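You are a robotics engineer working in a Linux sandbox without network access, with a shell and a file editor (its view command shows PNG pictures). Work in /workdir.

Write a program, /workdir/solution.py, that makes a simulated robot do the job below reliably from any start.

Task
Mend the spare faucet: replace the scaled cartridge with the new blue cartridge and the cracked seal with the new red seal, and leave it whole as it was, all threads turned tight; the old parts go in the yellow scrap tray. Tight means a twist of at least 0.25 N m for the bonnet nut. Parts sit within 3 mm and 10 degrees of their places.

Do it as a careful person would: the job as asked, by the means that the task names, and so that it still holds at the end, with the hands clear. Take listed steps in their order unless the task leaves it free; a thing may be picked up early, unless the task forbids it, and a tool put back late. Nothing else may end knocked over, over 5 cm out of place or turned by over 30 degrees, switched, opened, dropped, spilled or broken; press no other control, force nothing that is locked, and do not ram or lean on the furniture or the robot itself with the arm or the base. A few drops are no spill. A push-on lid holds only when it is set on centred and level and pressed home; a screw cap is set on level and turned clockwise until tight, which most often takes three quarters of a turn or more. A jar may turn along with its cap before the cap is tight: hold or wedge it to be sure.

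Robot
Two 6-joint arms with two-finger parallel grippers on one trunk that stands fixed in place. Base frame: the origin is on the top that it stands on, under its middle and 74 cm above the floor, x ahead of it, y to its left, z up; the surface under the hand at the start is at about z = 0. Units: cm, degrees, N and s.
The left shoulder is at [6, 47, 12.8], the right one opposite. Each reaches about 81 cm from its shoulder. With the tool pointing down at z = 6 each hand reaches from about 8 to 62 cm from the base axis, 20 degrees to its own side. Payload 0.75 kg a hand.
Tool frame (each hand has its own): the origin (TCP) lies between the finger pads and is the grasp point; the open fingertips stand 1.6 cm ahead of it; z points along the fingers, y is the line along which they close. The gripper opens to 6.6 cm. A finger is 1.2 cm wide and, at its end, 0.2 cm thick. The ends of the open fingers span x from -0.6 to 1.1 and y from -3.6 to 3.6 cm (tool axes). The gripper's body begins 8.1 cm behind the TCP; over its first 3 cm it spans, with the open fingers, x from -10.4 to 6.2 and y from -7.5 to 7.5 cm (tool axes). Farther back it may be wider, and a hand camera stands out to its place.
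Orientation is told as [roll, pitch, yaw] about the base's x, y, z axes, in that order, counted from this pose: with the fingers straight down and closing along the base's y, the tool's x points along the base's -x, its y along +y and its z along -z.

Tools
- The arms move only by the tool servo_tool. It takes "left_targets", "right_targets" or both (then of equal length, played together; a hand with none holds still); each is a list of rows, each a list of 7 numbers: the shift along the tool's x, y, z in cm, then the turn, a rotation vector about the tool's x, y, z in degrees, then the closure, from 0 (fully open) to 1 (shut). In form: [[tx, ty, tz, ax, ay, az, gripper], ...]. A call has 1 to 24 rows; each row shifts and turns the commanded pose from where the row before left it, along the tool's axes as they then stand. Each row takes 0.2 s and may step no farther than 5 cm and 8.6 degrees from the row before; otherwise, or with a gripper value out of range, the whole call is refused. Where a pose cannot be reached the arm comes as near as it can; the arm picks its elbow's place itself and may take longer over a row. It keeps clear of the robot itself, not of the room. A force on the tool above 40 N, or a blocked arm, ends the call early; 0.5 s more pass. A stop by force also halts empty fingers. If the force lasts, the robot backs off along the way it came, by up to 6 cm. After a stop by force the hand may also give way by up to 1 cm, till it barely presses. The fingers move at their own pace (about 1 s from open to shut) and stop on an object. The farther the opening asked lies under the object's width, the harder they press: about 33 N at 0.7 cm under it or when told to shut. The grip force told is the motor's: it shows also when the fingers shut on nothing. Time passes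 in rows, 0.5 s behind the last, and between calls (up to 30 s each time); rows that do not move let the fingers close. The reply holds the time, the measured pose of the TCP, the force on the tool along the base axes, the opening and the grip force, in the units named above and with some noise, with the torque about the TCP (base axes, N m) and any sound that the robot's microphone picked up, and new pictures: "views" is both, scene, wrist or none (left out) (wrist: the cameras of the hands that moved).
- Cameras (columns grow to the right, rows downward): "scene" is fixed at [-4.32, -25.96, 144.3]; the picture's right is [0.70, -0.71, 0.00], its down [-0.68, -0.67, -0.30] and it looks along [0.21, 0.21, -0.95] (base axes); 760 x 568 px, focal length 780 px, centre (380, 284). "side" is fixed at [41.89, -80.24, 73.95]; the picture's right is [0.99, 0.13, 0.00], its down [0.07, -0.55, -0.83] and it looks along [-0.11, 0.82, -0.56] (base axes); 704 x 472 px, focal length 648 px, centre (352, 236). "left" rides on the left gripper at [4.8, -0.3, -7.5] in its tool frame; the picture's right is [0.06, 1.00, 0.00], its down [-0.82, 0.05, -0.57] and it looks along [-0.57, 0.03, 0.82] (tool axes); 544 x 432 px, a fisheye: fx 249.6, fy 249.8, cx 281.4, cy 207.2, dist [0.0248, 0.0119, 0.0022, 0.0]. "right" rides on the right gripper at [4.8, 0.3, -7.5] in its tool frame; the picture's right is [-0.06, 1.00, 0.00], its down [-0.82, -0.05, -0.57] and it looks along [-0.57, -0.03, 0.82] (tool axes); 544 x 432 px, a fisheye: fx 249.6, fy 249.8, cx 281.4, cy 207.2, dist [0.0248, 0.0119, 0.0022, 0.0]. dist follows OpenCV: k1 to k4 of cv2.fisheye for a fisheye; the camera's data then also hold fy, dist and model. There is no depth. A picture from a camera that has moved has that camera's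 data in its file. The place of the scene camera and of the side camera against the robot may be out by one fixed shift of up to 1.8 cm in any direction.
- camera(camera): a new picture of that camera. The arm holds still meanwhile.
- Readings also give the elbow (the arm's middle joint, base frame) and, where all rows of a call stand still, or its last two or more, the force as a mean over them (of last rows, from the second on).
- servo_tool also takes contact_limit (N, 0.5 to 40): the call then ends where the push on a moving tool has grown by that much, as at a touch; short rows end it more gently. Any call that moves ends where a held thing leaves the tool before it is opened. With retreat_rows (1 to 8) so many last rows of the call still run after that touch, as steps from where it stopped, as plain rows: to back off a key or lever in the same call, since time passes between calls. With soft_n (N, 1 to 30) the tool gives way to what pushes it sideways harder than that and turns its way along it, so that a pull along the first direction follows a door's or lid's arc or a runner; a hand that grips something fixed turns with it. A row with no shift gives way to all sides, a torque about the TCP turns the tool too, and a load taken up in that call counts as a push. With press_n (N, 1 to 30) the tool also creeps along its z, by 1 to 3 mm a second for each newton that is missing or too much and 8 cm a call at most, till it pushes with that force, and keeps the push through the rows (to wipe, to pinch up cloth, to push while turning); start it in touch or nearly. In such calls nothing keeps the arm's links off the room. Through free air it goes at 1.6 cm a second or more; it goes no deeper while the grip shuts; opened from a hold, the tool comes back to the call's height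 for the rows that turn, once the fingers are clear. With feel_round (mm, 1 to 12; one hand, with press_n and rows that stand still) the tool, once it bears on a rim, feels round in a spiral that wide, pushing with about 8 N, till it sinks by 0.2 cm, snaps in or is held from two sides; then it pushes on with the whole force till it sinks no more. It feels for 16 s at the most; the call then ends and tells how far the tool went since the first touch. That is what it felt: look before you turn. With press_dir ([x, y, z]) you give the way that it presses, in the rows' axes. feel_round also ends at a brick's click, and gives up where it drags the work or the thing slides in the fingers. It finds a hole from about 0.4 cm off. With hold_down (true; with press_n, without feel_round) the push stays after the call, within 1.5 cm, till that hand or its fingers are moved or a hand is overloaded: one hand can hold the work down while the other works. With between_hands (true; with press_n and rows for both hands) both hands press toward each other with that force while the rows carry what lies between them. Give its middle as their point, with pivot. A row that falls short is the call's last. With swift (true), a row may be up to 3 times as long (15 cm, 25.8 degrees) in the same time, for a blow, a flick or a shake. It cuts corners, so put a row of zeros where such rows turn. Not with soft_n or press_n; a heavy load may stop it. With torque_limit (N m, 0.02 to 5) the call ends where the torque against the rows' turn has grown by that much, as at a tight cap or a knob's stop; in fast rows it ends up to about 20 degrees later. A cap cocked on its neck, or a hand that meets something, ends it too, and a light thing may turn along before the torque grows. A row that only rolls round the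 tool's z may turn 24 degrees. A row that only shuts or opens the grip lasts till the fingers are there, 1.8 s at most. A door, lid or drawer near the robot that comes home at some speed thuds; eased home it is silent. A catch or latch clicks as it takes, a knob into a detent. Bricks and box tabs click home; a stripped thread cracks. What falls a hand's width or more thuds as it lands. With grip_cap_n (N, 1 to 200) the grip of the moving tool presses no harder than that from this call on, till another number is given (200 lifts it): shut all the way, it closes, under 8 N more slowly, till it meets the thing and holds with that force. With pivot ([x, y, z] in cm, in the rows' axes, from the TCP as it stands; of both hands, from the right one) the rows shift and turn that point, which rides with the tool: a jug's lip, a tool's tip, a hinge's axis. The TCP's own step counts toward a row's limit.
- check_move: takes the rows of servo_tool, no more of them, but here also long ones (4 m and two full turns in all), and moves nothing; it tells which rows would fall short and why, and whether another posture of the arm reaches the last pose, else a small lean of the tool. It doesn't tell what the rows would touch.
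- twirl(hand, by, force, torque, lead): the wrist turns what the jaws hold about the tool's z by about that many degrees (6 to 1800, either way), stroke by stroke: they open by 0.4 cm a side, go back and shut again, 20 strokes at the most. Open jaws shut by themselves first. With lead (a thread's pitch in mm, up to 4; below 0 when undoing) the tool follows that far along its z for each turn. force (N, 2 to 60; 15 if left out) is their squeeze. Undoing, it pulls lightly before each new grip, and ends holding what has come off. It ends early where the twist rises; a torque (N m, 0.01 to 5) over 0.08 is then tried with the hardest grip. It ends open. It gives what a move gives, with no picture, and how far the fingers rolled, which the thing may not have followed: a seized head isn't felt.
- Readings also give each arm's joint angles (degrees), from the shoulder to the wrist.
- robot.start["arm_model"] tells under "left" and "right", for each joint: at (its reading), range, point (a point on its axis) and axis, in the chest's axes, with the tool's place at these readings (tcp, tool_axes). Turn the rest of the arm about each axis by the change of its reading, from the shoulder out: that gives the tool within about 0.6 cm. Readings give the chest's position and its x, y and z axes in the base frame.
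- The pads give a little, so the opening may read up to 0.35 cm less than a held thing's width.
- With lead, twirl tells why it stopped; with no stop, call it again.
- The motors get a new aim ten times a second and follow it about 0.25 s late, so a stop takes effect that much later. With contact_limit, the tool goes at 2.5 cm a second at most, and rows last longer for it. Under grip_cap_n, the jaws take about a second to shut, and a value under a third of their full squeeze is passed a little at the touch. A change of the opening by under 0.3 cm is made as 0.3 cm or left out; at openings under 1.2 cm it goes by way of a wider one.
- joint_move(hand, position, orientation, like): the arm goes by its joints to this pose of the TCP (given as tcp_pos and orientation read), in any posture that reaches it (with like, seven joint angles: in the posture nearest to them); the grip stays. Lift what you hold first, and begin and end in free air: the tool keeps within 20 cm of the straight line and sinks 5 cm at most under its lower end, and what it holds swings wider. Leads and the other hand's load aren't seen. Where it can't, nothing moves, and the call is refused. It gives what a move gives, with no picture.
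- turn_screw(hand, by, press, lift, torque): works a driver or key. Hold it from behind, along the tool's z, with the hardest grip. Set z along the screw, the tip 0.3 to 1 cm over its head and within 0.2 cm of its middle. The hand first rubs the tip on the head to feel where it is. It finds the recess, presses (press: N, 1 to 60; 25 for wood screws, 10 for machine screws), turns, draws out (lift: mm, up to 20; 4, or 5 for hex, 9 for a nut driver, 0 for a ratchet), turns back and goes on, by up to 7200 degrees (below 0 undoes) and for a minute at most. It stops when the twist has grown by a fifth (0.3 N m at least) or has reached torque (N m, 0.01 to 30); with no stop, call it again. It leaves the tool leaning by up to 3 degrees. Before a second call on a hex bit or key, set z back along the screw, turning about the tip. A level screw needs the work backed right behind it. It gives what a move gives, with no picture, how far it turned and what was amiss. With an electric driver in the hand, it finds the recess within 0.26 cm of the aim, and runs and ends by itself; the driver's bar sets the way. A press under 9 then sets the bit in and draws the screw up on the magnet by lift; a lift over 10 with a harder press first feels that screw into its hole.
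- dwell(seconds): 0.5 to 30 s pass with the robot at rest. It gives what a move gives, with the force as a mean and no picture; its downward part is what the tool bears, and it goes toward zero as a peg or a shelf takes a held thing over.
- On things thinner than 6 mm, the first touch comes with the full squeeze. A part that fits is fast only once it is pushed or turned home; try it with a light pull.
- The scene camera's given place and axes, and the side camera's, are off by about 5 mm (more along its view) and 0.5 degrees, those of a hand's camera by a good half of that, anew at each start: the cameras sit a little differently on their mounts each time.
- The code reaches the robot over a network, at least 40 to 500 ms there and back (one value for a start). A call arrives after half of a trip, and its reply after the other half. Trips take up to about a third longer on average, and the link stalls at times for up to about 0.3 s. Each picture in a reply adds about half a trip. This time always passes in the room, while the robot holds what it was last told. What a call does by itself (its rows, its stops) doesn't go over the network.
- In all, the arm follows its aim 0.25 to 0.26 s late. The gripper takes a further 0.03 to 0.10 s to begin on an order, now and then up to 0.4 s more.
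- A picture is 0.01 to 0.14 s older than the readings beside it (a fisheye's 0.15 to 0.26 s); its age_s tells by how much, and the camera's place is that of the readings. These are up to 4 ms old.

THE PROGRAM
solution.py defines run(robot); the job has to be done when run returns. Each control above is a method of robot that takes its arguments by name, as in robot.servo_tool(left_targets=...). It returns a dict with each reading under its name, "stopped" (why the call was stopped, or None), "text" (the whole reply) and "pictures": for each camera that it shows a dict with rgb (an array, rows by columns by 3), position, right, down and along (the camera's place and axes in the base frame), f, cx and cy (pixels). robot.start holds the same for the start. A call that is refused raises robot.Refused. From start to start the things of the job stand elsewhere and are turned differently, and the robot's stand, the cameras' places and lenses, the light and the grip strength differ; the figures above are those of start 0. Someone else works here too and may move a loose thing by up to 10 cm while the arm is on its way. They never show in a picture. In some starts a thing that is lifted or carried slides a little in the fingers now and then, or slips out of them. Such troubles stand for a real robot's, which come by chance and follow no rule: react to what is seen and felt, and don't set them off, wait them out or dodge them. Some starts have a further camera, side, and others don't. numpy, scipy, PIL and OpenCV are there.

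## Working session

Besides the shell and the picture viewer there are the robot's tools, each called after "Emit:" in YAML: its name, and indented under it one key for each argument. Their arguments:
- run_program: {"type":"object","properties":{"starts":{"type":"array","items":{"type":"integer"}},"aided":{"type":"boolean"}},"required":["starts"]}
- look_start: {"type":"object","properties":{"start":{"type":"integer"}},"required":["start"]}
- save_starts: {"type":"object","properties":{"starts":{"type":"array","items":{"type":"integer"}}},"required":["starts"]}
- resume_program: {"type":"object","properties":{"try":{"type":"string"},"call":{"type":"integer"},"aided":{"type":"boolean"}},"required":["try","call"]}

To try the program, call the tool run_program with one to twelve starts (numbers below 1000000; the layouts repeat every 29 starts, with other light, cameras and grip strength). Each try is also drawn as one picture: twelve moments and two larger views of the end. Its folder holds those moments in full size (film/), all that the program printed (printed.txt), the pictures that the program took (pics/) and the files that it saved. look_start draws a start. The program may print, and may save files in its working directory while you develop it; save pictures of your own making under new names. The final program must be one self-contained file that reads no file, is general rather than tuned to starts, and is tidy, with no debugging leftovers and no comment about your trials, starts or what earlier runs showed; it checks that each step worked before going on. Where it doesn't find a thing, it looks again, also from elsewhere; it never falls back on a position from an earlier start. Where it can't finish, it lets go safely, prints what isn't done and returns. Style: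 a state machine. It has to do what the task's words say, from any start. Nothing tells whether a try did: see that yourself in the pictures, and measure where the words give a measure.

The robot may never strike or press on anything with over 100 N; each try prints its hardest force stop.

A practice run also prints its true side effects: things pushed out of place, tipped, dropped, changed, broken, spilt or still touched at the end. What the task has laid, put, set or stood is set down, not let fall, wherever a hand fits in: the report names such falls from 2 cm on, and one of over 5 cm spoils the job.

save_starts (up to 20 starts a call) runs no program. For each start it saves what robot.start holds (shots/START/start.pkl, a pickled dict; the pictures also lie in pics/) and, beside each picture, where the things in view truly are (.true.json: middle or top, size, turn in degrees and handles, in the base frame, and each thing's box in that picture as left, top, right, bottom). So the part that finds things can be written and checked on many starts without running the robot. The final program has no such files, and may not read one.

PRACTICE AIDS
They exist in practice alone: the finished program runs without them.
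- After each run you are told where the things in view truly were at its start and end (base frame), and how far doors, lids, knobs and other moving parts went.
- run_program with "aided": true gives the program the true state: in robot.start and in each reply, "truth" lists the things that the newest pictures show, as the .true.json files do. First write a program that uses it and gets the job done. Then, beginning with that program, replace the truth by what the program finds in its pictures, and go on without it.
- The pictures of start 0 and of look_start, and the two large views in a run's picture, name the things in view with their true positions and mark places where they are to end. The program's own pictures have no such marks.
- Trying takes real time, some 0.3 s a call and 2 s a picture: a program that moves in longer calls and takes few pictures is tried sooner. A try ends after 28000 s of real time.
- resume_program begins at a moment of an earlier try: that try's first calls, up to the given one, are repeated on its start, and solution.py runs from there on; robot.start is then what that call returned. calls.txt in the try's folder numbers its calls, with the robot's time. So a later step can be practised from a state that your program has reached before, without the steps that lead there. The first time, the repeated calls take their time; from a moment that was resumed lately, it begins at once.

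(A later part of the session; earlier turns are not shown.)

```bash
cd /workdir && cat src/e_bench.py
```

```text
# ---------------------------------------------------------------- what is known about the things

PEGS = vec([-4, 24, 1.7], [-4, -24, 1.7])
TRAY_INSIDE = (-4.5, 4.5, -6.0, 6.0, 0.4)
COMPASS = [rot_z(heading)[:, 0] for heading in range(0, 360, 15)]
PAD = vec(0.3, 0, 0.8)
TIP = FINGER[1] * [1, 0, 1]


def blueness(red, green, blue):
    return (blue - np.maximum(red, 0.5 * (red + green))) / (blue + 30)


def redness(red, green, blue):
    return (red - green - np.abs(green - blue)) / (red + 30)


def inside(box, X, margin=0.0):
    return (np.minimum(X[..., 0] - box[0], box[1] - X[..., 0]) > margin) & (np.minimum(X[..., 1] - box[2], box[3] - X[..., 1]) > margin)


def on_peg(p):
    return level_length(PEGS - p).min() < 1.2


class Grasp(Pose):
    """A tool pose in a part's own frame, with the part's width there, the opening to come with and its merit."""

    def __new__(cls, pose, width, opening, merit=0.0):
        grasp = super().__new__(cls, *pose)
        grasp.width, grasp.opening, grasp.merit = width, opening, merit
        return grasp


class Part:
    """A thing of the job. `where` is "faucet", "hand", "loose" or None while it is not found, and `pose` counts
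    from the faucet, the tool or the work frame accordingly. The point `pad` of the tool takes it `hold` above its
    foot, where it is `width` wide. It must be centred over the faucet from the height `entry` down, has gone in
    when its foot is under `sunk`, and is home at `seat`. While it is held, `up` is that direction of its own which
    is to point up when it is set down, and `detour` tells that it has to be, to be taken anew by a grasp in `wanted`.
    `fell` tells that it left the hand without being set down, and `beyond` names a hand that did not get at it."""

    def __init__(self, name, solid, width=0.0, hold=0.0, seat=0.0, sunk=0.0, entry=0.0, symmetry=0, new=False):
        self.name, self.solid, self.width, self.hold = name, solid, width, hold
        self.seat, self.sunk, self.entry, self.symmetry, self.new = seat, sunk, entry, symmetry, new
        self.pad, self.squeeze = (vec(0.45, 0, 1.3), 10) if solid is SEAL else (PAD, 200)
        self.tint, self.grey = {SEAL: redness, CARTRIDGE: blueness}.get(solid), solid in (SEAL, LEVER) and not new
        self.points = solid.edges[np.unique(np.round(solid.edges[:, :3] / 0.8), axis=0, return_index=True)[1], :3]
        self.height = solid.edges[:, 2].max()
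        self.middle = UP * min(self.height / 2, 2.0)
        self.opening = min(2 * level_length(solid.edges[:, :3][solid.edges[:, 2] < 1]).max() + 1.4, FULL_OPEN)
        self.where, self.pose = (None, None) if new or not seat else ("faucet", upright(z=seat))
        self.up, self.detour, self.wanted, self.fell, self.beyond, self.misfits = UP, False, [], False, None, 0

    def bulk(self, carrier=upright()):
        return Solid(bulk=self.solid.bulk).moved(carrier @ self.pose)

    def standing(self, up):
        """Its pose on the ground over the origin with this direction of its own pointing up."""
        R = rot_y(-np.degrees(np.arccos(up[2]))) @ rot_z(-bearing(up))
        return Pose(vec(*-(R @ self.middle)[:2], -(self.solid.edges[:, :3] @ R[2]).min()), R)

    def stance(self, up):
        """How it is set down when about this direction is to point up."""
        return self.standing(unit(up * [1, 1, 0]) if abs(up[2]) < 0.7 else np.sign(up[2]) * UP)

    def stances(self):
        """How it may rest by itself, and how it may lean on something."""
        resting, leaning = {CARTRIDGE: ([0, 90], [65, 90, 115]), SEAL: ([0], [20, 50, 80])}.get(self.solid, ([0, 90, 180], [30, 70, 110, 150]))
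        return [[self.standing(rot_y(tilt) @ UP) for tilt in tilts] for tilts in (resting, leaning)]

    def fallen(self):
        return self.where == "loose" and self.pose.tilt > 45

    def grasp(self, heading, lean):
        R = attitude(heading, lean)
        return Grasp(Pose(UP * self.hold - R @ self.pad, R), self.width, self.opening)

    def holds(self):
        """Points, jaw lines and widths by which it may be taken: the usual ones, and those for cramped places."""
        if self.solid is CARTRIDGE and self.fallen():
            return [[(UP * z, way, width) for way in COMPASS[:12]] for z, width in ((2.3, 3.05), (4.4, 1.9))]
        usual = [(UP * self.hold, way, self.width) for way in COMPASS[:12:self.symmetry // 15 or 1]]
        wall = {SEAL: (1.27, 0.2, 0.6), NUT: (1.7, 2.4, 1.2), DOME: (1.9, 3.8, 1.4)}.get(self.solid)
        walls = [(wall[0] * way + UP * wall[1], way, wall[2]) for way in COMPASS] if wall else []
        faces = [((self.width / 2 - 0.6) * way + UP * self.height / 2, UP, self.height) for way in COMPASS]
        return usual, walls + faces * (self.solid in (NUT, DOME))

    def level_grasps(self, holds=None, leans=(15, 0, -15, 30, -30)):
        """Grasps with level jaws by which the loose part may be moved."""
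        usual, cramped = holds or self.holds()
        up, grasps = self.pose.R[2], []
        least = min(abs(up @ line) for _, line, _ in usual + cramped)
        for k, (point, line, width) in enumerate(usual + cramped):
            if abs(up @ line) < least + 0.12 and (k < len(usual) or up @ (point - self.middle) > -0.7):
                for R in (attitude(bearing(self.pose.R @ line) + turn, lean) for lean in leans for turn in (-90, 90)):
                    tool = self.pose.inverse() @ Pose(self.pose.place(point) - R @ self.pad, R)
                    grasps.append(Grasp(tool, width, self.opening) if k < len(usual) else Grasp(tool, width, width + 1.1, -1.0))
        return grasps

    def righting_grasps(self):
        """The grasps from which a quarter turn about the jaws' line brings a fallen part nearer to upright."""
        return [grasp for grasp in self.level_grasps((self.holds()[0], []), (52, -38)) if grasp.R[2, 2] < 0 or self.pose.tilt > 135]


class Lever(Part):
    """It rests on its hub and on the end of its handle. A fallen one is taken by that end and reared up aslant,
    so that it topples a quarter turn nearer to upright when it is let go."""
    RESTS = unit(vec([0.19, 0, 1], [0.03, 0, -1], [0.09, 1, 0], [0.09, -1, 0]))

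    def __init__(self):
        super().__init__("lever", LEVER, 2.8, 1.3, 14.6, 15.3, 15.95, symmetry=360)
        self.middle = vec(-2.5, 0, 1.5)

    def stance(self, up):
        by_end = self.pose.local(self.pad)[0] < -5.5
        return self.standing(unit(np.abs(self.pose.R[1]) - [1, 0, 0]) if by_end else self.RESTS[(self.RESTS @ up).argmax()])

    def stances(self):
        return [[self.standing(up) for up in ups] for ups in (self.RESTS, [rot(vec(roll, 0, 0)) @ UP for roll in np.arange(8) * np.pi / 4])]

    def handle(self, x):
        return [(vec(x, 0, 1.85), vec(0, 1, 0), 2.14 + 0.09 * x), (vec(x, 0, 1.85), UP, 0.7)]

    def holds(self):
        return [(UP * self.hold, vec(0, 1, 0), self.width), (UP * 1.2, UP, 2.5)], self.handle(-2.8) + self.handle(-4.5)

    def righting_grasps(self):
        return [grasp for grasp in self.level_grasps((self.handle(-6.3), []), (45, 37, 29, -45, -37, -29)) if grasp.R[0, 2] > 0]


class Bench:
    """Keeps the places of the faucet and the parts, and finds them in views."""

    def __init__(self):
        self.faucet, self.nudge, self.lost, self.snags = upright(), np.zeros(3), False, []
        self.lever = Lever()
        self.dome = Part("dome", DOME, 5.2, 2.5, 9.9, 10.6, 13.0)
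        self.nut = Part("bonnet nut", NUT, 4.4, 1.45, 10.3, 11.15, 11.4)
        self.old_seal = Part("cracked seal", SEAL, 2.9, 0.2, 12.27)
        self.old_cartridge = Part("scaled cartridge", CARTRIDGE, 0.9, 6.6, 8.45, symmetry=90)
        self.cartridge = Part("new cartridge", CARTRIDGE, 0.9, 6.6, 8.45, 8.85, 11.3, symmetry=90, new=True)
        self.seal = Part("new seal", SEAL, 2.9, 0.2, 12.27, 12.6, 13.4, new=True)
        self.tray = Part("tray", TRAY, symmetry=180)
        self.parts = [self.lever, self.dome, self.nut, self.old_seal, self.old_cartridge, self.cartridge, self.seal, self.tray]

    def at(self, where, but=None):
        return [part for part in self.parts if part.where == where and part is not but]

    def axis(self):
        """The faucet's pose as the last close view showed it."""
        return self.faucet.plus(self.nudge)

    def pose_of(self, part):
        return self.axis() @ part.pose if part.where == "faucet" else part.pose

    def column(self):
        return sum((part.solid.moved(part.pose) for part in self.at("faucet")), BODY)

    def top(self):
        return self.column().edges[:, 2].max()

    def loose_bulk(self, but=None):
        return sum((part.bulk() for part in self.at("loose", but) if part is not self.tray), Solid())

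    def faucet_bulk(self, but=None):
        body = Solid(bulk=BODY.bulk + [lambda X: (np.abs(X - [-1.5, 0, 2.2]) < [8.4, 7.4, 1.4]).all(-1)])
        return sum((part.bulk(self.axis()) for part in self.at("faucet", but)), body.moved(self.axis()))

    def obstacles(self, but=None):
        """Points on everything that stands up from the board."""
        pegs = [peg + self.seal.points for peg in PEGS if not (but and but.where == "loose" and level_length(peg - but.pose.p) < 1.2)]
        points = [self.faucet.place(np.vstack([BODY.edges[::29, :3], SLAB_RIM[0][::2]])), *pegs, *self.snags]
        return np.vstack(points + [self.pose_of(part).place(part.points) for part in self.at("faucet", but) + self.at("loose", but)])

    def in_tray(self, p, margin=0.0):
        return inside(TRAY_INSIDE, (self.tray.pose or upright(999)).local(p), margin)

    def scrapped(self, part):
        return part.where == "loose" and self.in_tray(part.pose.place(part.middle), 0.8)

    def ground(self, p, part=None):
        """The height of what a part would stand on here."""
        if part is not self.tray and inside(SLAB, self.faucet.local(p)):
            return SLAB[4]
        if part is not self.tray and self.in_tray(p):
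            return self.tray.pose.p[2] + TRAY_INSIDE[4]
        if part and part.solid is SEAL and on_peg(p):
            return PEGS[0, 2]
        return BOARD[4] * inside(BOARD, p)

    def side_spots(self, sign):
        """Places on one side of the faucet: on the board, and on the table in front of it."""
        spots = grid(np.arange(-9, 13.1, 1.5), sign * np.arange(10, 27.1, 1.4), [BOARD[4]])
        spots = [p for p in spots if not self.in_tray(p, -1) and not inside(SLAB, self.faucet.local(p))]
        return spots + list(grid([-16, -19], sign * np.arange(10, 29, 3), [0]))

    def tray_spots(self):
        return list(self.tray.pose.place(grid(np.arange(-2, 2.1, 1.0), np.arange(-3.5, 3.6, 1.0), [TRAY_INSIDE[4]])))

    # ---- sighting things that are about where they were

    def sight_faucet(self, view, cover=Solid()):
        """Tells whether the faucet shows where the landmarks put it."""
        pose, share = fit_solid(view, self.column(), self.faucet, doubt_of([0.15, 0.15, 0.12], [0.1, 0.1, 0.4]), cover)
        shift, slab_seen = pose.p - self.faucet.p, view.marks[1:].sum() > 20
        dbg("  faucet %.2f" % share, self.faucet.p[:2], "%.1f" % self.faucet.yaw, "shift", shift, truth_faucet())  # DEV
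        if share > 0.33:
            self.nudge = shift * (0.5 if slab_seen else 1.0)
        self.lost = share < 0.2 and not slab_seen
        return not self.lost

    def sight_loose(self, view, part, slack=0.5):
        cover = self.loose_bulk(part) + self.faucet_bulk()
        turn = vec(0.3, 0.3, 4.0) if part.pose.tilt < 5 else vec(1.5, 1.5, 4.0)
        pose, share = fit_solid(view, part.solid, part.pose, doubt_of([slack, slack, 0.2], turn), cover)
        dbg("  loose", part.name, "%.2f" % share, pose.p, "%.0f/%.0f" % (pose.yaw, pose.tilt), "moved", pose.p - part.pose.p, truth_part(part))  # DEV
        if share > 0.33:
            part.pose = pose
        return share > 0.33

    def sight_held(self, view, arm):
        """Renews a held part's pose, which may have slid or turned between the pads; tells whether it shows."""
        part, view = arm.held, view.posed(arm.mount)
        cover = Solid(bulk=self.faucet_bulk().bulk).moved(arm.pose().inverse())

        def tried(turn, slack):
            pivot = Pose(part.pad, rot_y(turn)) @ upright(*-part.pad)
            doubt = doubt_of([0.12, 0.05, 0.12], [0.8, 2.0, 1.0], (pivot @ part.pose).p - part.pad)
            return fit_solid(view, part.solid, pivot @ part.pose, doubt * slack, cover)

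        pose, share = tried(0, 1)
        for enough, turns in ((0.5, [0]), (0.35, range(-120, 121, 15))):
            if share < enough:
                fits = {turn: tried(turn, [4, 1, 4, 1, 5, 2]) for turn in turns}
                slid = fits[max(fits, key=lambda turn: fits[turn][1] - 0.001 * abs(turn))]
                pose, share = slid if slid[1] > max(share + 0.08, 0.8 * enough) else (pose, share)
        dbg("  held", part.name, "%.2f" % share, (arm.pose() @ pose).p, "tilt %.1f" % (arm.pose() @ pose).tilt, "slid", pose.p - part.pose.p, truth_part(part))  # DEV
        if share > 0.28:
            part.pose = pose
        return share > 0.28

    def sight_lug(self, view, pose):
        """Seen from the side, how clearly the lug of a cartridge in this pose shows."""
        cover = self.faucet_bulk() + Solid(bulk=CARTRIDGE.bulk).moved(pose)
        score = scan_solid(view, LUG, pose, doubt_of([0.02] * 3, [0.1, 0.1, 1.5]), cover, 200)[1]
        dbg("  lug %.2f yaw %.0f" % (score, pose.yaw), truth_part(self.cartridge))  # DEV
        return score

    def sight_seal(self, view, seal):
        """Tells whether a seal lies round the cartridge's collar: the new one is red, the old one greyer than the collar."""
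        axis = self.axis().p

        def ring(radius, z, span=90):
            turns = bearing(view.pose.p - axis) + np.arange(-span, span + 1, 6)
            return view.project(np.array([axis + rot_z(turn) @ vec(radius, 0, z) for turn in turns]))

        if seal.new:
            rings = np.vstack([ring(1.27, z, 180) for z in (12.6, 13.1, 13.6)])
            dbg("  seal red", np.percentile(redness(*sample(view.soft, rings).T), [50, 75, 85, 95]), truth_part(seal))  # DEV
            return np.percentile(redness(*sample(view.soft, rings).T), 85) > 0.15
        return np.percentile(sample(view.warmth, ring(1.27, 12.6)), 25) < np.median(sample(view.warmth, ring(0.76, 13.38))) - 0.02

    def gauge(self, view, part, low, high, cover=Solid(), slack=1.0):
        """The height of a part's foot on the faucet's axis, and how well it shows there."""
        axis, cover = self.axis(), cover + self.faucet_bulk(part)
        doubt = doubt_of([0.06 * slack, 0.06 * slack, 0.2], [slack, slack, 1.5 * slack])
        fits = [fit_solid(view, part.solid, axis @ upright(z=z), doubt, cover) for z in np.arange(low, high + 0.3, 0.6)]
        pose, share = max(fits, key=lambda fit: fit[1])
        dbg("  gauge", part.name, "%.2f" % share, axis.local(pose.p), "tilt %.1f" % pose.tilt, truth_part(part))  # DEV
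        return axis.local(pose.p)[2], share

    # ---- searching

    def tinted_spots(self, views, part):
        """Where small patches of the part's colour show in the views, the clearest first."""
        xs, ys, window = np.arange(-32, 22, 0.4), np.arange(-72, 34, 0.4), np.ones((13, 13), np.uint8)
        cells, total = grid(xs, ys, [2.3]).reshape(len(xs), len(ys), 3), 0
        for view in views:
            tint = np.maximum(part.tint(*cv2.split(view.soft)) - 0.03, 0) * view.clear
            strength = sample(tint, view.project(cells))
            total = total + cv2.GaussianBlur(strength, (0, 0), 3.0) - 3 * cv2.GaussianBlur(strength, (0, 0), 12.0)
        peaks = (total == cv2.dilate(total, window)) & (total > 0.008) & inside((-32, BOARD[1] + 1, -48, 14), cells)
        dbg("  spots", part.name, np.sort(total[peaks])[::-1][:4], cells[peaks][np.argsort(-total[peaks])[:1]], truth_part(part))  # DEV
        return list(cells[peaks][np.argsort(-total[peaks])[:3]])

    def search_faucet(self, view):
        faucet, quality = find_slab(view, self.faucet)
        dbg("  SLAB search", faucet.p, faucet.yaw, quality)  # DEV
        if quality > 0.35 and view.marks[1:].sum() < 20:
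            self.faucet = faucet
        self.nudge, self.lost = np.zeros(3), False

    def search_tray(self, view):
        """Looks for the tray by its colour and where it last was; tells whether it shows."""
        tray, (pose, quality) = self.tray, find_tray(view)
        guesses = [pose, pose @ upright(yaw=90)] * int(quality > 0.3) + ([tray.pose] if tray.pose else [])
        doubt, cover = doubt_of([0.8, 0.8, 0.1], [0.3, 0.3, 5.0]), self.loose_bulk() + self.faucet_bulk()
        fits = [fit_solid(view, TRAY, guess.at_height(self.ground(guess.p, tray)), doubt, cover) for guess in guesses]
        dbg("  TRAY %.2f" % quality, *["%.2f %s %.0f" % (s, p.p, p.yaw) for p, s in fits], truth_part(tray))  # DEV
        pose, share = max(fits, key=lambda fit: fit[1], default=(None, 0.0))
        if share > 0.42:
            tray.where, tray.pose = "loose", pose
        return share > 0.42


Find = namedtuple("Find", "weight share pose leaning")
WEIGHT = attrgetter("weight")


class Search:
    """The search for a part that may rest anywhere and lean on anything. It goes by the strong edges that nothing
    else accounts for, and all its views have to agree."""

    def __init__(self, bench, part):
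        self.bench, self.part, self.views, self.finds = bench, part, [], []
        self.cover = bench.loose_bulk(part) + bench.faucet_bulk()

    def known_edges(self, eye):
        bench = self.bench
        solids = [block(*BOARD[:4], 0, BOARD[4]), (block(*SLAB[:4], BOARD[4], SLAB[4]) + bench.column()).moved(bench.axis())]
        solids += [other.solid.moved(other.pose) for other in bench.at("loose", self.part)]
        solids += [Solid(block(*TRAY_INSIDE, 2.5).edges).moved(bench.tray.pose)] if bench.tray.where else []
        return np.vstack([solid.outline(eye)[:, :3] for solid in solids])

    def plausible(self, view, pose):
        """Tells whether there is room for the part in this pose, and the colour there is right."""
        part, points = self.part, pose.place(self.part.points)
        in_wall = self.bench.in_tray(points, -0.6) & ~self.bench.in_tray(points, -0.1) & (points[:, 2] < 3.0)
        if np.any([in_wall] + [test(points) for test in self.cover.bulk], 0).mean() > 0.03:
            return False
        colours = sample(view.soft, view.project(pose.place(part.points * [0.84, 0.84, 1]))).T
        if part.grey and np.percentile(np.ptp(colours, axis=0) / (colours.max(0) + 30), 20) > 0.42:
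            return False
        level = np.percentile(part.tint(*colours), 75) if part.tint else 0
        return level > 0.03 if part.new else level < 0.15

    def grounded(self, view, pose):
        """The pose, slid along the line of sight till the part rests on what is under it."""
        middle = pose.place(self.part.middle)
        rise = self.bench.ground(middle, self.part) - pose.place(self.part.solid.edges[:, :3])[:, 2].min()
        return pose.plus((view.pose.p - middle) * rise / (view.pose.p - middle)[2])

    def doubt(self, pose, shift, leaning):
        tilt = 25 * shift if leaning else 0.3
        return doubt_of([shift, shift, shift if leaning else 0.15], [tilt, tilt, 12 * shift], -pose.R @ self.part.middle)

    def weigh(self, views, pose, leaning):
        """Fits the pose to the views in turn. The share of its edges that they show is lessened where little of it is in sight."""
        solid, shares, counts = self.part.solid, [], []
        pose = self.grounded(views[-1][0], pose) if len(views) == 1 else pose
        for _, view in views * (1 + leaning):
            pose = fit_solid(view, solid, pose, self.doubt(pose, 0.3, leaning), self.cover)[0]
        for plain, view in views:
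            fitted, share = fit_solid(view, solid, pose, self.doubt(pose, 0.1, leaning), self.cover, pose if len(views) == 1 else None)
            shown = len(seen_edges(plain, solid, fitted, self.cover)[0]) / len(solid.outline(fitted.local(view.pose.p)))
            shares.append((share * min(shown / 0.8, 1) - 0.05 * leaning) * self.plausible(view, fitted))
            counts.append(len(seen_edges(view, solid, fitted, self.cover)[0]))
        return Find(np.mean(shares) * np.sqrt(sum(counts)), np.mean(shares), pose, leaning)

    def add(self, plain, centre, radius):
        """Tries the part in each stance round a place in a further view. Returns the find that fits all views best."""
        part, view = self.part, plain.bold(self.known_edges(plain.pose.p))
        spots = centre + grid(*[np.arange(-radius, radius + 0.1)] * 2, [0])
        spots = np.array([vec(*p[:2], self.bench.ground(p, part)) for p in spots[level_length(spots - centre) <= radius]])
        busy = sample(cv2.GaussianBlur(np.linalg.norm(view.grain, axis=-1) ** 3, (0, 0), 10.0), view.project(spots + UP * part.middle[2]))
        spots, finds = spots[(busy > 0.01) & (spots[:, 0] < BOARD[1] + 2)], [Find(0.0, 0.0, upright(*centre), False)]
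        for leaning, stances in enumerate(part.stances() if len(spots) else []):
            for stance in stances * int(max(finds, key=WEIGHT).share < 0.66 or not leaning):
                yaws = range(0, (part.symmetry or 1) if abs(stance.R[2, 2]) > 0.999 else 360, 15)
                poses = sweep_solid(view, part.solid, [upright(yaw=yaw) @ stance for yaw in yaws], spots, 40)
                poses = [pose for pose in poses if self.plausible(view, pose)][:10]
                scans = sorted((scan_solid(view, part.solid, pose, self.doubt(pose, 0.5, leaning), self.cover, 400) for pose in poses), key=lambda scan: -scan[1])
                finds += [self.weigh([(plain, view)], pose, leaning) for pose, _ in scans[:2]]
        self.views.append((plain, view))
        self.finds += sorted(finds, key=WEIGHT)[-5:]
        if len(self.views) > 1:
            self.finds = [self.weigh(self.views, find.pose, find.leaning) for find in self.finds]
        best = max(self.finds, key=WEIGHT)
        dbg("  SEARCH", part.name, radius, len(self.views), "%.2f %s %.0f/%.0f" % (best.share, best.pose.place(part.middle), best.pose.yaw, best.pose.tilt), best.leaning, truth_part(part))  # DEV
        return best
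```

```bash
cd /workdir && cat src/g_job.py
```

```text
# ---------------------------------------------------------------- the job as a state machine

OPPOSITE = {"left": "right", "right": "left"}


class Job:
    """Each state is a method that returns the next one's name, or raises Trouble and is entered again."""
    STEPS = {"survey": "find the faucet", "lever_off": "take the lever off", "dome_off": "take the dome off",
             "undo_nut": "undo the bonnet nut", "nut_off": "take the nut off", "scrap_seal": "scrap the cracked seal",
             "scrap_cartridge": "scrap the scaled cartridge", "fit_cartridge": "fit the new cartridge",
             "fit_seal": "fit the new seal", "nut_on": "put the nut on", "tighten_nut": "tighten the nut",
             "dome_on": "put the dome on", "lever_on": "put the lever on", "check": "check the work"}

    def __init__(self, robot):
        self.robot, self.bench, self.hands, self.visits = robot, Bench(), {}, Counter()

    def use(self, side=None):
        """The hand on that side, or else the one nearer to the faucet; the other one withdraws."""
        left, right = (level_length(self.bench.faucet.p - self.hands[s].shoulder()) for s in ("left", "right"))
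        side = side or ("right" if right < left - 4 else "left")
        self.hands[OPPOSITE[side]].rest()
        return self.hands[side]

    def locate(self, hand, part):
        """Finds a part that is lost. What the hand does not find or get at, the other one sets down midway between them."""
        other, bench = self.hands[OPPOSITE[hand.side]], self.bench
        if part.beyond == hand.side or other.held is part:
            self.use(other.side)
            if part.where is None:
                other.find(part)
            if part.where == "loose":
                other.take(part, other.choose_grasp(part, part.level_grasps()))
                other.raise_by(3.0)
            if part.where == "hand":
                other.put([p for p in bench.side_spots(1) + bench.side_spots(-1) if abs(other.frame.place(p)[1]) < 12])
            self.use(hand.side)
        if part.where is None:
            hand.find(part)

    def survey(self):
        bench, pictures = self.bench, self.robot.start["pictures"]
        if self.visits["survey"] > 1:
            pictures = {name: self.robot.camera(camera=name)["pictures"][name] for name in pictures}
        fixed = [View(pictures[name]) for name in ("scene", "side") if name in pictures]
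        frame, quality = find_board(fixed[0])
        if quality < 0.5 and len(fixed) > 1:
            frame, quality = find_board(fixed[1])
        dbg("board", frame.p, frame.yaw, quality)  # DEV
        self.hands = self.hands or {side: Hand(self.robot, side, frame, bench) for side in ("left", "right")}
        if quality < 0.4:
            for hand in self.hands.values():
                hand.frame = upright(30)
                hand.rest()
            raise Trouble("the board with the faucet is not to be found")
        views = [view.posed(frame.inverse() @ view.pose) for view in fixed]
        for side, hand in self.hands.items():
            hand.frame = frame
            views.append(hand.look(pictures[side]))
        bench.search_tray(views[-2]) or bench.search_tray(views[0])
        for part in (bench.cartridge, bench.seal):
            part.pose = next((upright(*p) for p in bench.tinted_spots(views, part)), None)
        hand = self.use()
        if hand.side == "left":
            hand.find_tray()
        else:
            hand.find(bench.cartridge)
        return "lever_off"

    # ---- taking it apart

    def park(self, hand, part):
        """Takes a part off the faucet, or up from where it has fallen, and stands it on the board."""
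        self.locate(hand, part)
        if part.where == "faucet":
            hand.take_off(part)
        if part.fallen():
            self.fetch(hand, part)
        if part.where == "hand":
            hand.put(self.bench.side_spots(hand.sign))

    def lever_off(self):
        self.park(self.use(), self.bench.lever)
        return "dome_off"

    def dome_off(self):
        self.park(self.use(), self.bench.dome)
        return "undo_nut"

    def undo_nut(self):
        hand = self.use()
        hand.enter_nut()
        try:
            for _ in range(6 if self.visits["nut_off"] == 0 else 2):
                hand.regrip_nut(-165)
                hand.roll(165)
        finally:
            hand.leave_nut()
        return "nut_off"

    def nut_off(self):
        hand, nut = self.use(), self.bench.nut
        if nut.where == "faucet":
            hand.take(nut, hand.working_grasps(nut)[0])
            tool, before = hand.pose(), hand.carried().p[2]
            hand.raise_by(1.1, step=0.25)
            if hand.carried().p[2] < before + 0.4:
                hand.sink(tool)
                hand.release("faucet")
                return "undo_nut"
            hand.pull_off()
        self.park(hand, nut)
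        return "scrap_seal"

    def scrap(self, hand, part):
        """Sees to it that a part which is off the faucet ends in the tray. One that fell there is set down anew."""
        self.locate(hand, part)
        if part.where == "loose" and (part.fell or not self.bench.scrapped(part)):
            grasp, part.fell = hand.choose_grasp(part, part.level_grasps()), False
            if grasp or not self.bench.scrapped(part):
                hand.take(part, grasp)
                hand.raise_by(3.0)
        if part.where == "hand":
            hand.find_tray()
            hand.put(self.bench.tray_spots())
        if part.where is None:
            hand.find(part)
        if not self.bench.scrapped(part):
            raise Trouble("the %s is not seen in the tray" % part.name)

    def scrap_seal(self):
        hand, part = self.use("left"), self.bench.old_seal
        self.locate(hand, part)
        if part.where == "faucet":
            hand.peel(part, self.bench.old_cartridge)
        self.scrap(hand, part)
        return "scrap_cartridge"

    def scrap_cartridge(self):
        hand, part = self.use("left"), self.bench.old_cartridge
        self.locate(hand, part)
        if part.where == "faucet":
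            hand.take_off(part)
        self.scrap(hand, part)
        return "fit_cartridge"

    # ---- building it up

    def fetch(self, hand, part):
        """Lifts a loose part by a working grasp. Till one can be made, it is set down anew: turned up by a quarter
        if it has fallen over, or else where the hand gets at it. So is one that has twice failed to go on."""
        grasps = hand.working_grasps(part)
        if hand.held is part and not part.detour:
            part.misfits += 1
            part.detour, part.wanted = part.misfits % 2 == 0, grasps[::len(grasps) // 6 + 1]
        for _ in range(6):
            if hand.held is part and part.detour:
                hand.put(self.bench.side_spots(hand.sign))
                if not part.wanted:
                    part.where = None
            self.locate(hand, part)
            if part.where != "loose":
                return
            fallen = part.fallen()
            if part.solid is CARTRIDGE and not fallen:
                hand.find_lug(part)
            wanted = part.righting_grasps() if fallen else grasps
            grasp = hand.choose_grasp(part, wanted)
            if grasp is None:
                hand.take(part, hand.choose_grasp(part, part.level_grasps()))
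                part.detour, part.wanted = True, wanted[::len(wanted) // 6 + 1]
            else:
                hand.take(part, grasp)
                if fallen:
                    part.detour, part.up = True, unit(part.up * (part.up @ grasp.R[:, 2]) - grasp.R[:, 2])
            hand.raise_by(9.0 if fallen and part.solid is LEVER else 3.0)
        raise Trouble("the %s cannot be got into the hand as it is needed" % part.name)

    def refit(self, hand, part):
        """Brings a part onto the faucet and lets it go there."""
        self.fetch(hand, part)
        if part.where == "faucet" and part.pose.p[2] > part.sunk:
            hand.take_off(part)
        if part.where == "hand":
            hand.fit()

    def fit_cartridge(self):
        hand, part = self.use("right"), self.bench.cartridge
        self.refit(hand, part)
        if 0.25 < hand.proud(part) < 1.0:
            hand.tamp(part, 0, 15)
            hand.proud(part)
        if part.pose.p[2] > part.seat + 0.25:
            raise Trouble("the new cartridge is not home")
        part.pose = upright(z=part.seat)
        return "fit_seal"

    def fit_seal(self):
        hand, bench, part = self.use("right"), self.bench, self.bench.seal
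        self.fetch(hand, part)
        if part.where == "hand":
            hand.slip_over()
        part.pose = upright(z=part.seat)
        if not bench.sight_seal(hand.over_faucet(), part):
            part.where, part.pose = None, bench.pose_of(part)
            raise Trouble("the new seal is not seen round the cartridge")
        return "nut_on"

    def nut_on(self):
        self.refit(self.use(), self.bench.nut)
        return "tighten_nut"

    def tighten_nut(self):
        hand, nut = self.use(), self.bench.nut
        hand.enter_nut()
        try:
            for stroke in range(16):
                foot = hand.regrip_nut(105)
                if stroke % 4 == 3 and foot > nut.seat + 0.55:
                    hand.press(8)
                if hand.roll(-105, rows=24, torque_limit=0.3):
                    continue
                note("stop", hand)  # DEV
                if foot > nut.seat + 0.35:
                    hand.roll(165)
                    continue
                hand.regrip_nut(0)
                if not hand.roll(-16, rows=11, torque_limit=0.33):
                    note("tight", hand)  # DEV
                    nut.pose = upright(z=nut.seat)
                    return "dome_on"
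                note("not tight", hand)  # DEV
        finally:
            hand.leave_nut()
        raise Trouble("the nut does not get tight")

    def snap_on(self, hand, part, opening):
        """Fits a part and presses it till it snaps."""
        if part.where != "faucet":
            hand.heard = ""
        self.refit(hand, part)
        for force in (28, 30, 30, None):
            proud = hand.proud(part)
            if proud < 0.25 and ("snap" in hand.heard or force is None):
                part.pose = upright(z=part.seat)
                return
            if force is None or part.seat + proud > part.sunk:
                raise Trouble("the %s does not snap home" % part.name)
            hand.tamp(part, opening, force)

    def dome_on(self):
        self.snap_on(self.use(), self.bench.dome, 2.9)
        return "lever_on"

    def lever_on(self):
        self.snap_on(self.use(), self.bench.lever, 1.3)
        return "check"

    def check(self):
        hand, bench = self.use("left"), self.bench
        for part in (bench.old_seal, bench.old_cartridge):
            if part.where == "loose":
                view = hand.overlook(part.pose.p, 14)
                if not bench.sight_loose(view, part):
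                    part.where = None
                if not bench.sight_loose(view, bench.tray):
                    hand.find_tray()
            self.scrap(hand, part)
        hand.rest()
        return "done"

    # ---- after trouble

    def recover(self):
        for hand in self.hands.values():
            if hand.held is None and hand.closure > 0.99:
                hand.grip(min(max(hand.width, hand.held_width) + 1.4, FULL_OPEN))
        if self.bench.lost:
            hand = next((hand for hand in self.hands.values() if hand.held), None) or self.use()
            self.bench.search_faucet(hand.overlook(self.bench.faucet.p, 28))

    def give_up(self, state):
        """Sets down what the hands hold, on a free spot or else right below, and withdraws them."""
        for hand in self.hands.values():
            for step in (lambda: hand.held and hand.put(self.bench.side_spots(hand.sign)),
                         lambda: hand.held and hand.sink(hand.pose().at_height(2), 2.5),
                         lambda: hand.held and hand.release("loose"), hand.rest):
                try:
                    step()
                except (Trouble, self.robot.Refused) as trouble:
                    print("while letting go:", trouble)
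        names = list(self.STEPS)
        print("Not done:", "; ".join(self.STEPS[name] for name in names[names.index(state):]))


def run(robot):
    job, state = Job(robot), "survey"
    while state != "done":
        job.visits[state] += 1
        if job.visits[state] > 7:
            return job.give_up(state)
        try:
            entered(job, state)  # DEV
            job.recover()
            state = getattr(job, state)()
        except (Trouble, robot.Refused) as trouble:
            print("%s: %s" % (job.STEPS[state], trouble))
            dbg("TROUBLE", state, trouble)  # DEV
    print("The faucet is mended.")
```

```bash
cd /workdir && cat src/d_arm.py
```

```text
# ---------------------------------------------------------------- one arm

SHOULDER, ELBOW, WRIST = 1, 2, 4
JOINT_SETS = ([0, 0, 0, 1, 1, 1], [0, 1, 0, 1, 1, 1], [1, 0, 1, 1, 1, 1], [1, 1, 1, 1, 1, 1])
FINGERTIPS = grid([-0.2, 0.9], [-4.0, 4.0], [1.6])
HAND_CORNERS = vec([0.5, -6.0, -0.9], [0.5, 6.0, -0.9], [6.4, 0, -7.0], [-10.4, 0, -8.1])
HAND_BODY = grid([-10.4, 6.2], [-7.5, 7.5], [-8.1, -20])


def falls_short(text):
    return any(float(cm) > 1.0 or float(turn) > 3 for cm, turn in re.findall(r"short by ([\d.]+) cm and ([\d.]+) deg", text))


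class Arm:
    """Moves one hand in the work frame. It keeps an estimate of how the true pose differs from
    the one read (an offset for each joint and one for the shoulder), renewed by the pictures."""
    FRICTION = np.radians([0.15, 0.78, 0.42, 0.2, 0.28, 0.28])  # how far a joint trails its aim
    STIFFNESS, SLACK_TORQUE = 14600, vec(80, 20)  # of shoulder and elbow, in N cm
    PLAY = np.radians([0.2, 0.3, 0.3, 0.7, 0.7, 1.2])
    FIRST_DOUBT = np.diag(np.r_[np.radians([1.0, 0.7, 0.7, 2.5, 2.5, 2.5]), 2.0, 2.0, 0.5] ** 2)
    INWARD = 75  # how far the shoulder may swing toward the trunk

    def __init__(self, robot, side, frame, bench):
        self.robot, self.side, self.frame, self.bench = robot, side, frame, bench
        self.kin = Kinematics(robot.start, side)
        self.sign = 1 if side == "left" else -1
        self.easy = self.kin.limits + np.radians([4, -4])
        self.easy[0, 1], self.easy[2, 0], self.easy[4, 0] = np.radians([self.INWARD + 1, 15, 5])
        self.error, self.doubt, self.strain = np.zeros(9), self.FIRST_DOUBT, np.zeros(6)
        self.closure, self.opening, self.held, self.held_width, self.heard = 0.0, FULL_OPEN, None, 0.0, ""
        self.mounts = []
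        self._read(robot.start)
        self.seen_at = self.q

    def _read(self, reply):
        self.reply = reply
        rough = np.radians(reply[self.side + "_joint angles"])[Kinematics.JOINTS]
        self.q = self.kin.inverse(read_pose(reply, self.side), rough)[0]
        self.width = reply[self.side + "_width"]

    def pose(self, q=None):
        return self.frame.inverse() @ self.kin.forward((self.q if q is None else q) + self.error[:6])[0].plus(self.error[6:])

    def jacobian(self):
        J = self.kin.forward(self.q + self.error[:6])[1]
        return np.vstack([self.frame.R.T @ J[:3], self.frame.R.T @ J[3:]])

    def solve(self, pose, near):
        q, miss = self.kin.inverse((self.frame @ pose).plus(-self.error[6:]), near + self.error[:6])
        return q - self.error[:6], miss

    def shoulder(self):
        return self.frame.local(self.kin.points[1] + self.error[6:])

    def outward(self, p):
        """The heading from the shoulder to a point."""
        return bearing(p - self.shoulder())

    def rolled(self):
        """The wrist's roll, counted anticlockwise from above."""
        return self.sign * np.degrees(self.q[5])

    def twist(self, pose):
        """About how far the wrist is rolled in a pose."""
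        return wrap(pose.yaw - self.outward(pose.back(20).p))

    def posture(self, pose):
        """Joint angles for a pose, with the elbow up and the wrist bent down, and by how much they miss it."""
        q = self.kin.home.copy()
        q[0] = self.kin.axes[0, 2] * np.radians(self.outward(pose.back(20).p) + self.frame.yaw)
        q[5] = self.sign * np.radians(self.twist(pose))
        return self.solve(pose, q)

    def reaches(self, pose, spare=4):
        """Tells whether the arm takes the pose with so many degrees to spare in each joint."""
        q, miss = self.posture(pose)
        return miss < 0.05 and np.degrees(np.minimum(q - self.easy[:, 0], self.easy[:, 1] - q).min()) > spare

    def eased(self, pose):
        """The pose, leaned outward if the arm needs that to reach it."""
        across = rot_z(self.outward(pose.p)) @ vec(0, -1, 0)
        leaned = (Pose(pose.p, rot(np.radians(lean) * across) @ pose.R) for lean in (0, 7, 14, 22, 30))
        return next(filter(self.reaches, leaned), pose)

    def may_pass(self, poses):
        """Tells whether the joints can follow through these poses and the robot lets them."""
        try:
            self.path(poses, 4.0)
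        except Trouble:
            return False
        last, q, rows = self.kin.forward(self.q)[0], self.q, []
        for pose in poses:
            q = self.solve(pose, q)[0]
            step = last.inverse() @ self.kin.forward(q)[0]
            rows.append([float(v) for v in (*step.p, *np.degrees(rot_vector(step.R)), self.closure)])
            last = last @ step
        text = self.robot.check_move(**{self.side + "_targets": rows})["text"]
        NCALL[0] += 1; dbg("  check", poses[-1].p, text[:300])  # DEV
        return not falls_short(text)

    # ---- moving

    def send(self, rows, **options):
        """One call of the servo; tells whether it ran to its end."""
        rows = [[float(v) for v in row] for row in rows]
        self._read(self.robot.servo_tool(**{self.side + "_targets": rows}, **options))
        self.strain[[SHOULDER, ELBOW]] = self.felt_strain()
        logged(self, rows, options)  # DEV
        self.heard += " ".join(line for line in self.reply["text"].splitlines() if line.startswith("heard"))
        part, stopped = self.held, self.reply["stopped"] or ""
        if part and (self.width < 0.6 * self.held_width or "left the tool" in stopped):
            part.pose, part.where, self.held = self.pose() @ part.pose, None, None
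            raise Trouble("the %s slipped from the hand" % part.name)
        return not stopped and not falls_short(self.reply["text"])

    def felt_strain(self):
        """How far the aims of shoulder and elbow lie past these joints, by the force reading."""
        tool, J = self.kin.forward(self.q)
        levers = J[:3] + np.cross(J[3:].T, tool.back(20).p - tool.p).T
        return (self.SLACK_TORQUE - self.reply[self.side + "_wrist_force"] @ levers[:, [SHOULDER, ELBOW]]) / self.STIFFNESS

    def still(self, count):
        return [[0] * 6 + [self.closure]] * count

    def path(self, poses, step):
        """Joint angles along straight lines through the poses, one set for each row."""
        last, q, joints = self.pose(), self.q, []
        for pose in poses:
            change = pose.change_from(last)
            count = int(np.ceil(max(np.linalg.norm(change[:3]) / step, np.degrees(np.linalg.norm(change[3:])) / 7.5, 1)))
            for t in np.arange(1, count + 1) / count:
                q, miss = self.solve(last.changed(t * change), q)
                joints.append(q)
            beyond = np.abs(q - self.kin.limits.mean(1)) > np.ptp(self.kin.limits, axis=1) / 2
            if miss > 1.0 or beyond.any() or q[0] > max(np.radians(self.INWARD), self.q[0] + 0.01):
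                raise Trouble("the %s hand does not reach %s" % (self.side, np.round(pose.p, 1)))
            last = pose
        return joints

    def follow(self, joints, look=False, touching=False, insist=False, **options):
        """Runs through joint angles, aiming past each by what the joint's friction holds back; with `insist`, a joint
        that stuck gets more. A joint that is to stay is relieved of its strain. The strain that is left is reckoned
        from the aim, from the way each joint went and from the force."""
        start, last, lead, rows = self.q, self.q, np.zeros(6), []
        aim = self.kin.forward(self.q + self.strain)[0]
        for q in joints:
            moving, way = np.abs(q - last) > np.radians(0.04), np.sign(q - last)
            push = self.FRICTION + 0.5 * insist * np.clip(way * self.strain - self.FRICTION, 0, self.FRICTION)
            lead, last = np.where(moving, way * push, lead), np.where(moving, q, last)
            before, aim = aim, self.kin.forward(last + lead)[0]
            step = before.inverse() @ aim
            turn = rot_vector(step.R)
            parts = int(max(np.linalg.norm(step.p) / 4.95, np.degrees(np.linalg.norm(turn)) / 8.55)) + 1
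            rows += [[*step.p @ rot(turn * k / parts) / parts, *np.degrees(turn / parts), self.closure] for k in range(parts)]
        rows += self.still(2 * look)
        self.strain = np.zeros(6)
        for k in range(0, len(rows), 24):
            if not self.send(rows[k:k + 24], **options, **({"views": "wrist"} if look and k + 24 >= len(rows) else {})):
                return False
        aimed, went = last + lead - self.q, self.q - start
        far = np.abs(np.subtract(joints, start)).max(0) > np.radians(2.5)
        shown = np.where(far, lead, np.where(np.abs(went) > np.radians(0.1), np.sign(went) * self.FRICTION, aimed))
        shown = aimed.copy() if touching else np.clip(shown, -1.5 * self.FRICTION, 1.5 * self.FRICTION)
        shown[[SHOULDER, ELBOW]] = self.felt_strain()
        self.strain = np.where(far.any() and not touching, shown, (aimed + shown) / 2)
        return True

    def unload(self):
        """Stops the hand from bearing on what it touches."""
        if np.any(np.abs(self.strain) > 1.3 * self.FRICTION):
            self.follow([self.q])

    def move(self, *poses, step=4.0, look=False):
        """Goes through the poses; with `look` it returns a view from the last one."""
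        for _ in range(2):
            if self.follow(self.path(poses, step), look):
                return self.look(self.reply["pictures"][self.side]) if look else None
            if "left the tool" not in (self.reply["stopped"] or ""):
                break
        raise Trouble("the %s hand was held up on its way" % self.side)

    def route(self, goal):
        """Poses that lead up over all that stands in the way, across with the joints turning evenly, and down."""
        now, things = self.pose(), self.bench.obstacles()
        load = np.vstack([FINGERTIPS, HAND_CORNERS] + ([self.held.pose.place(self.held.points)] if self.held else []))
        way = np.vstack([np.linspace(now.p, goal.p, 8)] + [self.pose(q).p for q in np.linspace(self.q, self.posture(goal)[0], 12)])
        top = things[level_length(things[:, None] - way).min(1) < 13, 2].max(initial=6) + 0.8

        def lifted(pose):
            height = top - (load @ pose.R[2]).min()
            return self.eased(pose.at_height(height)) if height > pose.p[2] + 0.2 else pose

        first, last = lifted(now), lifted(goal)
        start, end = self.solve(first, self.q)[0], self.posture(last)[0]
        count = int((np.degrees(np.abs(end - start)) / [20, 30, 30, 40, 40, 60]).max()) + 1
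        across = [lifted(self.pose(q)) for q in np.linspace(start, end, count + 1)[1:-1]]
        return [first] * (first is not now) + across + [last] * (last is not goal) + [goal]

    def travel(self, goal, look=False):
        return self.move(*self.route(goal), look=look)

    def rest(self):
        """Withdraws to the arm's own side."""
        now = self.frame @ self.pose()
        if now.p[1] * self.sign < 38 or now.p[2] < 22:
            self.travel(self.frame.inverse() @ Pose(vec(24, 42 * self.sign, 26), attitude(0)))

    def settle(self, pose, tolerance=0.07, depth=0.15, tries=4):
        """Corrects the pose by small steps, with as few of the large joints as will do, since these stick most."""
        scale = vec(tolerance, tolerance, depth, *np.radians([1.0, 1.0, 1.2]))
        for k in range(tries):
            miss, J = pose.change_from(self.pose()) / scale, self.jacobian() / scale[:, None]
            dbg("  settle", miss[:3] * scale[:3], np.degrees(miss[3:] * scale[3:]))  # DEV
            if np.abs(miss).max() <= 1:
                break
            for joints in JOINT_SETS:
                step = np.linalg.lstsq(J * joints, miss, rcond=None)[0]
                if np.abs(J @ step - miss).max() < 0.7:
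                    break
            if not self.follow([self.q + step], insist=k > 0):
                raise Trouble("the %s hand was held up" % self.side)
        dbg("  settled", pose.p - self.pose().p)  # DEV

    def arc(self, joint, distance, way=UP):
        """The steps by which one joint alone goes a distance along `way`. At the faucet's height the shoulder takes
        the hand straight up or down; the wrist, which is the finest, takes a leaning hand inward as it sinks."""
        step = np.eye(6)[joint] * distance / (way @ self.jacobian()[:3, joint])
        return np.outer(np.linspace(0, 1, 2 + int(abs(distance) / 0.35))[1:], step)

    def swing(self, joint, distance, **options):
        self.follow(self.q + self.arc(joint, distance), **options)

    def lower(self, z):
        """Sinks to a height by short swings of the shoulder."""
        for k in range(7):
            above = self.pose().p[2] - z
            dbg("  lower", self.pose().p, "%.2f" % above)  # DEV
            if above < 0.1:
                break
            self.swing(SHOULDER, -min(above - 0.03, 0.3), insist=k > 0)

    def sink(self, pose, stride=0.9, unload=True):
        """Goes down to the pose in short stages, or till something holds the hand up; returns how far it stays above."""
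        for _ in range(14):
            before = self.pose().p[2]
            stage = max(pose.p[2], before - stride)
            if before - stage < 0.08:
                break
            self.follow(self.path([pose.at_height(stage)], 0.35), touching=True, contact_limit=22)
            dbg("  sink", pose.at_height(stage).p - self.pose().p)  # DEV
            if before - self.pose().p[2] < 0.4 * (before - stage):
                break
        if unload:
            self.unload()
        return self.pose().p[2] - pose.p[2]

    def press(self, force, **options):
        self.send(self.still(7), press_n=force, press_dir=[float(v) for v in -UP @ self.pose().R], **options)

    def grip(self, width, **options):
        self.closure = float(np.clip(1 - width / FULL_OPEN, 0, 1))
        self.send(self.still(1), **options)
        return self.width

    def roll(self, angle, rows=1, look=False, **options):
        """Rolls the wrist to an angle; tells whether it got there."""
        turn = self.rolled() - angle
        rows = max(rows, int(abs(turn) / 23.9) + 1)
        shown = {"views": "wrist"} if look else {}
        return self.send([[0, 0, 0, 0, 0, turn / rows, self.closure]] * rows + self.still(2 * look), **options, **shown)

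    # ---- seeing

    def look(self, picture=None):
        """A view posed in the work frame, whose landmarks have renewed the arm's error and the faucet's place."""
        if picture is None:
            reply = self.robot.camera(camera=self.side)
            logged_picture(self, reply)  # DEV
            picture = reply["pictures"][self.side]
        view = View(picture)
        given = read_pose(self.reply, self.side).inverse() @ view.pose
        if self.held is None and len(self.mounts) < 7 and self.width > 3:
            position, quality = fit_mount(view.posed(given), self.width)
            self.mounts += [position] * int(quality > 0.3 or not self.mounts)
            self.mount = Pose(np.median(self.mounts, 0), given.R)
            dbg("  mount", self.side, position, round(quality, 2), self.width)  # DEV
        view.mask_hand(self.mount, self.width)
        travel = np.abs(self.q - self.seen_at)
        drift = np.r_[0.6 * np.minimum(travel, self.PLAY) + np.radians(0.03), [0.01 + 0.05 * travel[:3].max()] * 3]
        self.doubt, self.seen_at = self.doubt + np.diag(drift ** 2), self.q
        view.pose = self.pose() @ self.mount
        view.marks = self._use_landmarks(view) if view.pose.p[2] > 14 else np.zeros(3)
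        view.pose = self.pose() @ self.mount
        logged_look(self, view, picture)  # DEV
        return view

    def _use_landmarks(self, view):
        """Where too few landmarks fit, the error is sought afresh. Returns how many of each kind were used."""
        J, hand = self.jacobian(), self.pose()
        A = np.block([[J[:3] + np.cross(J[3:].T, view.pose.p - hand.p).T, self.frame.R.T], [J[3:], np.zeros((3, 3))]])
        cover = self.bench.loose_bulk() + (self.held.bulk(hand) if self.held else Solid())
        fit = fit_landmarks(view, A @ self.doubt @ A.T, self.bench.faucet, cover)
        if fit.marks.sum() < 0.6 * fit.expected:
            afresh = fit_landmarks(view, A @ (self.doubt + 2 * self.FIRST_DOUBT) @ A.T, self.bench.faucet, cover)
            dbg("  AFRESH", fit.marks, fit.expected, afresh.marks, afresh.expected)  # DEV
            if afresh.marks[0] > 50 and afresh.marks.sum() > max(90, 0.75 * afresh.expected):
                fit, self.doubt = afresh, self.doubt + 2 * self.FIRST_DOUBT
        spread, change, marks = A @ self.doubt @ A.T, fit.camera.change_from(view.pose), fit.marks
        surprise = change @ np.linalg.solve(spread + np.diag(np.r_[[0.1] * 3, np.radians([0.3] * 3)] ** 2), change)
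        dbg("  marks", self.side, marks, "change", change[:3], np.degrees(change[3:]), "of", fit.expected, "surprise %.1f" % surprise)  # DEV
        if marks.sum() < 30:
            return np.zeros(3)
        if surprise > 25:
            self.doubt = self.doubt + np.diag(np.r_[self.PLAY, 0.1, 0.1, 0.1] ** 2)
            return np.zeros(3)
        self.error = self.error + self.doubt @ A.T @ np.linalg.solve(spread, change)
        self.doubt = np.linalg.inv(np.linalg.inv(self.doubt) + A.T @ fit.told @ A)
        if marks[1:].sum() > 20:
            self.bench.faucet = fit.faucet
        return marks
```

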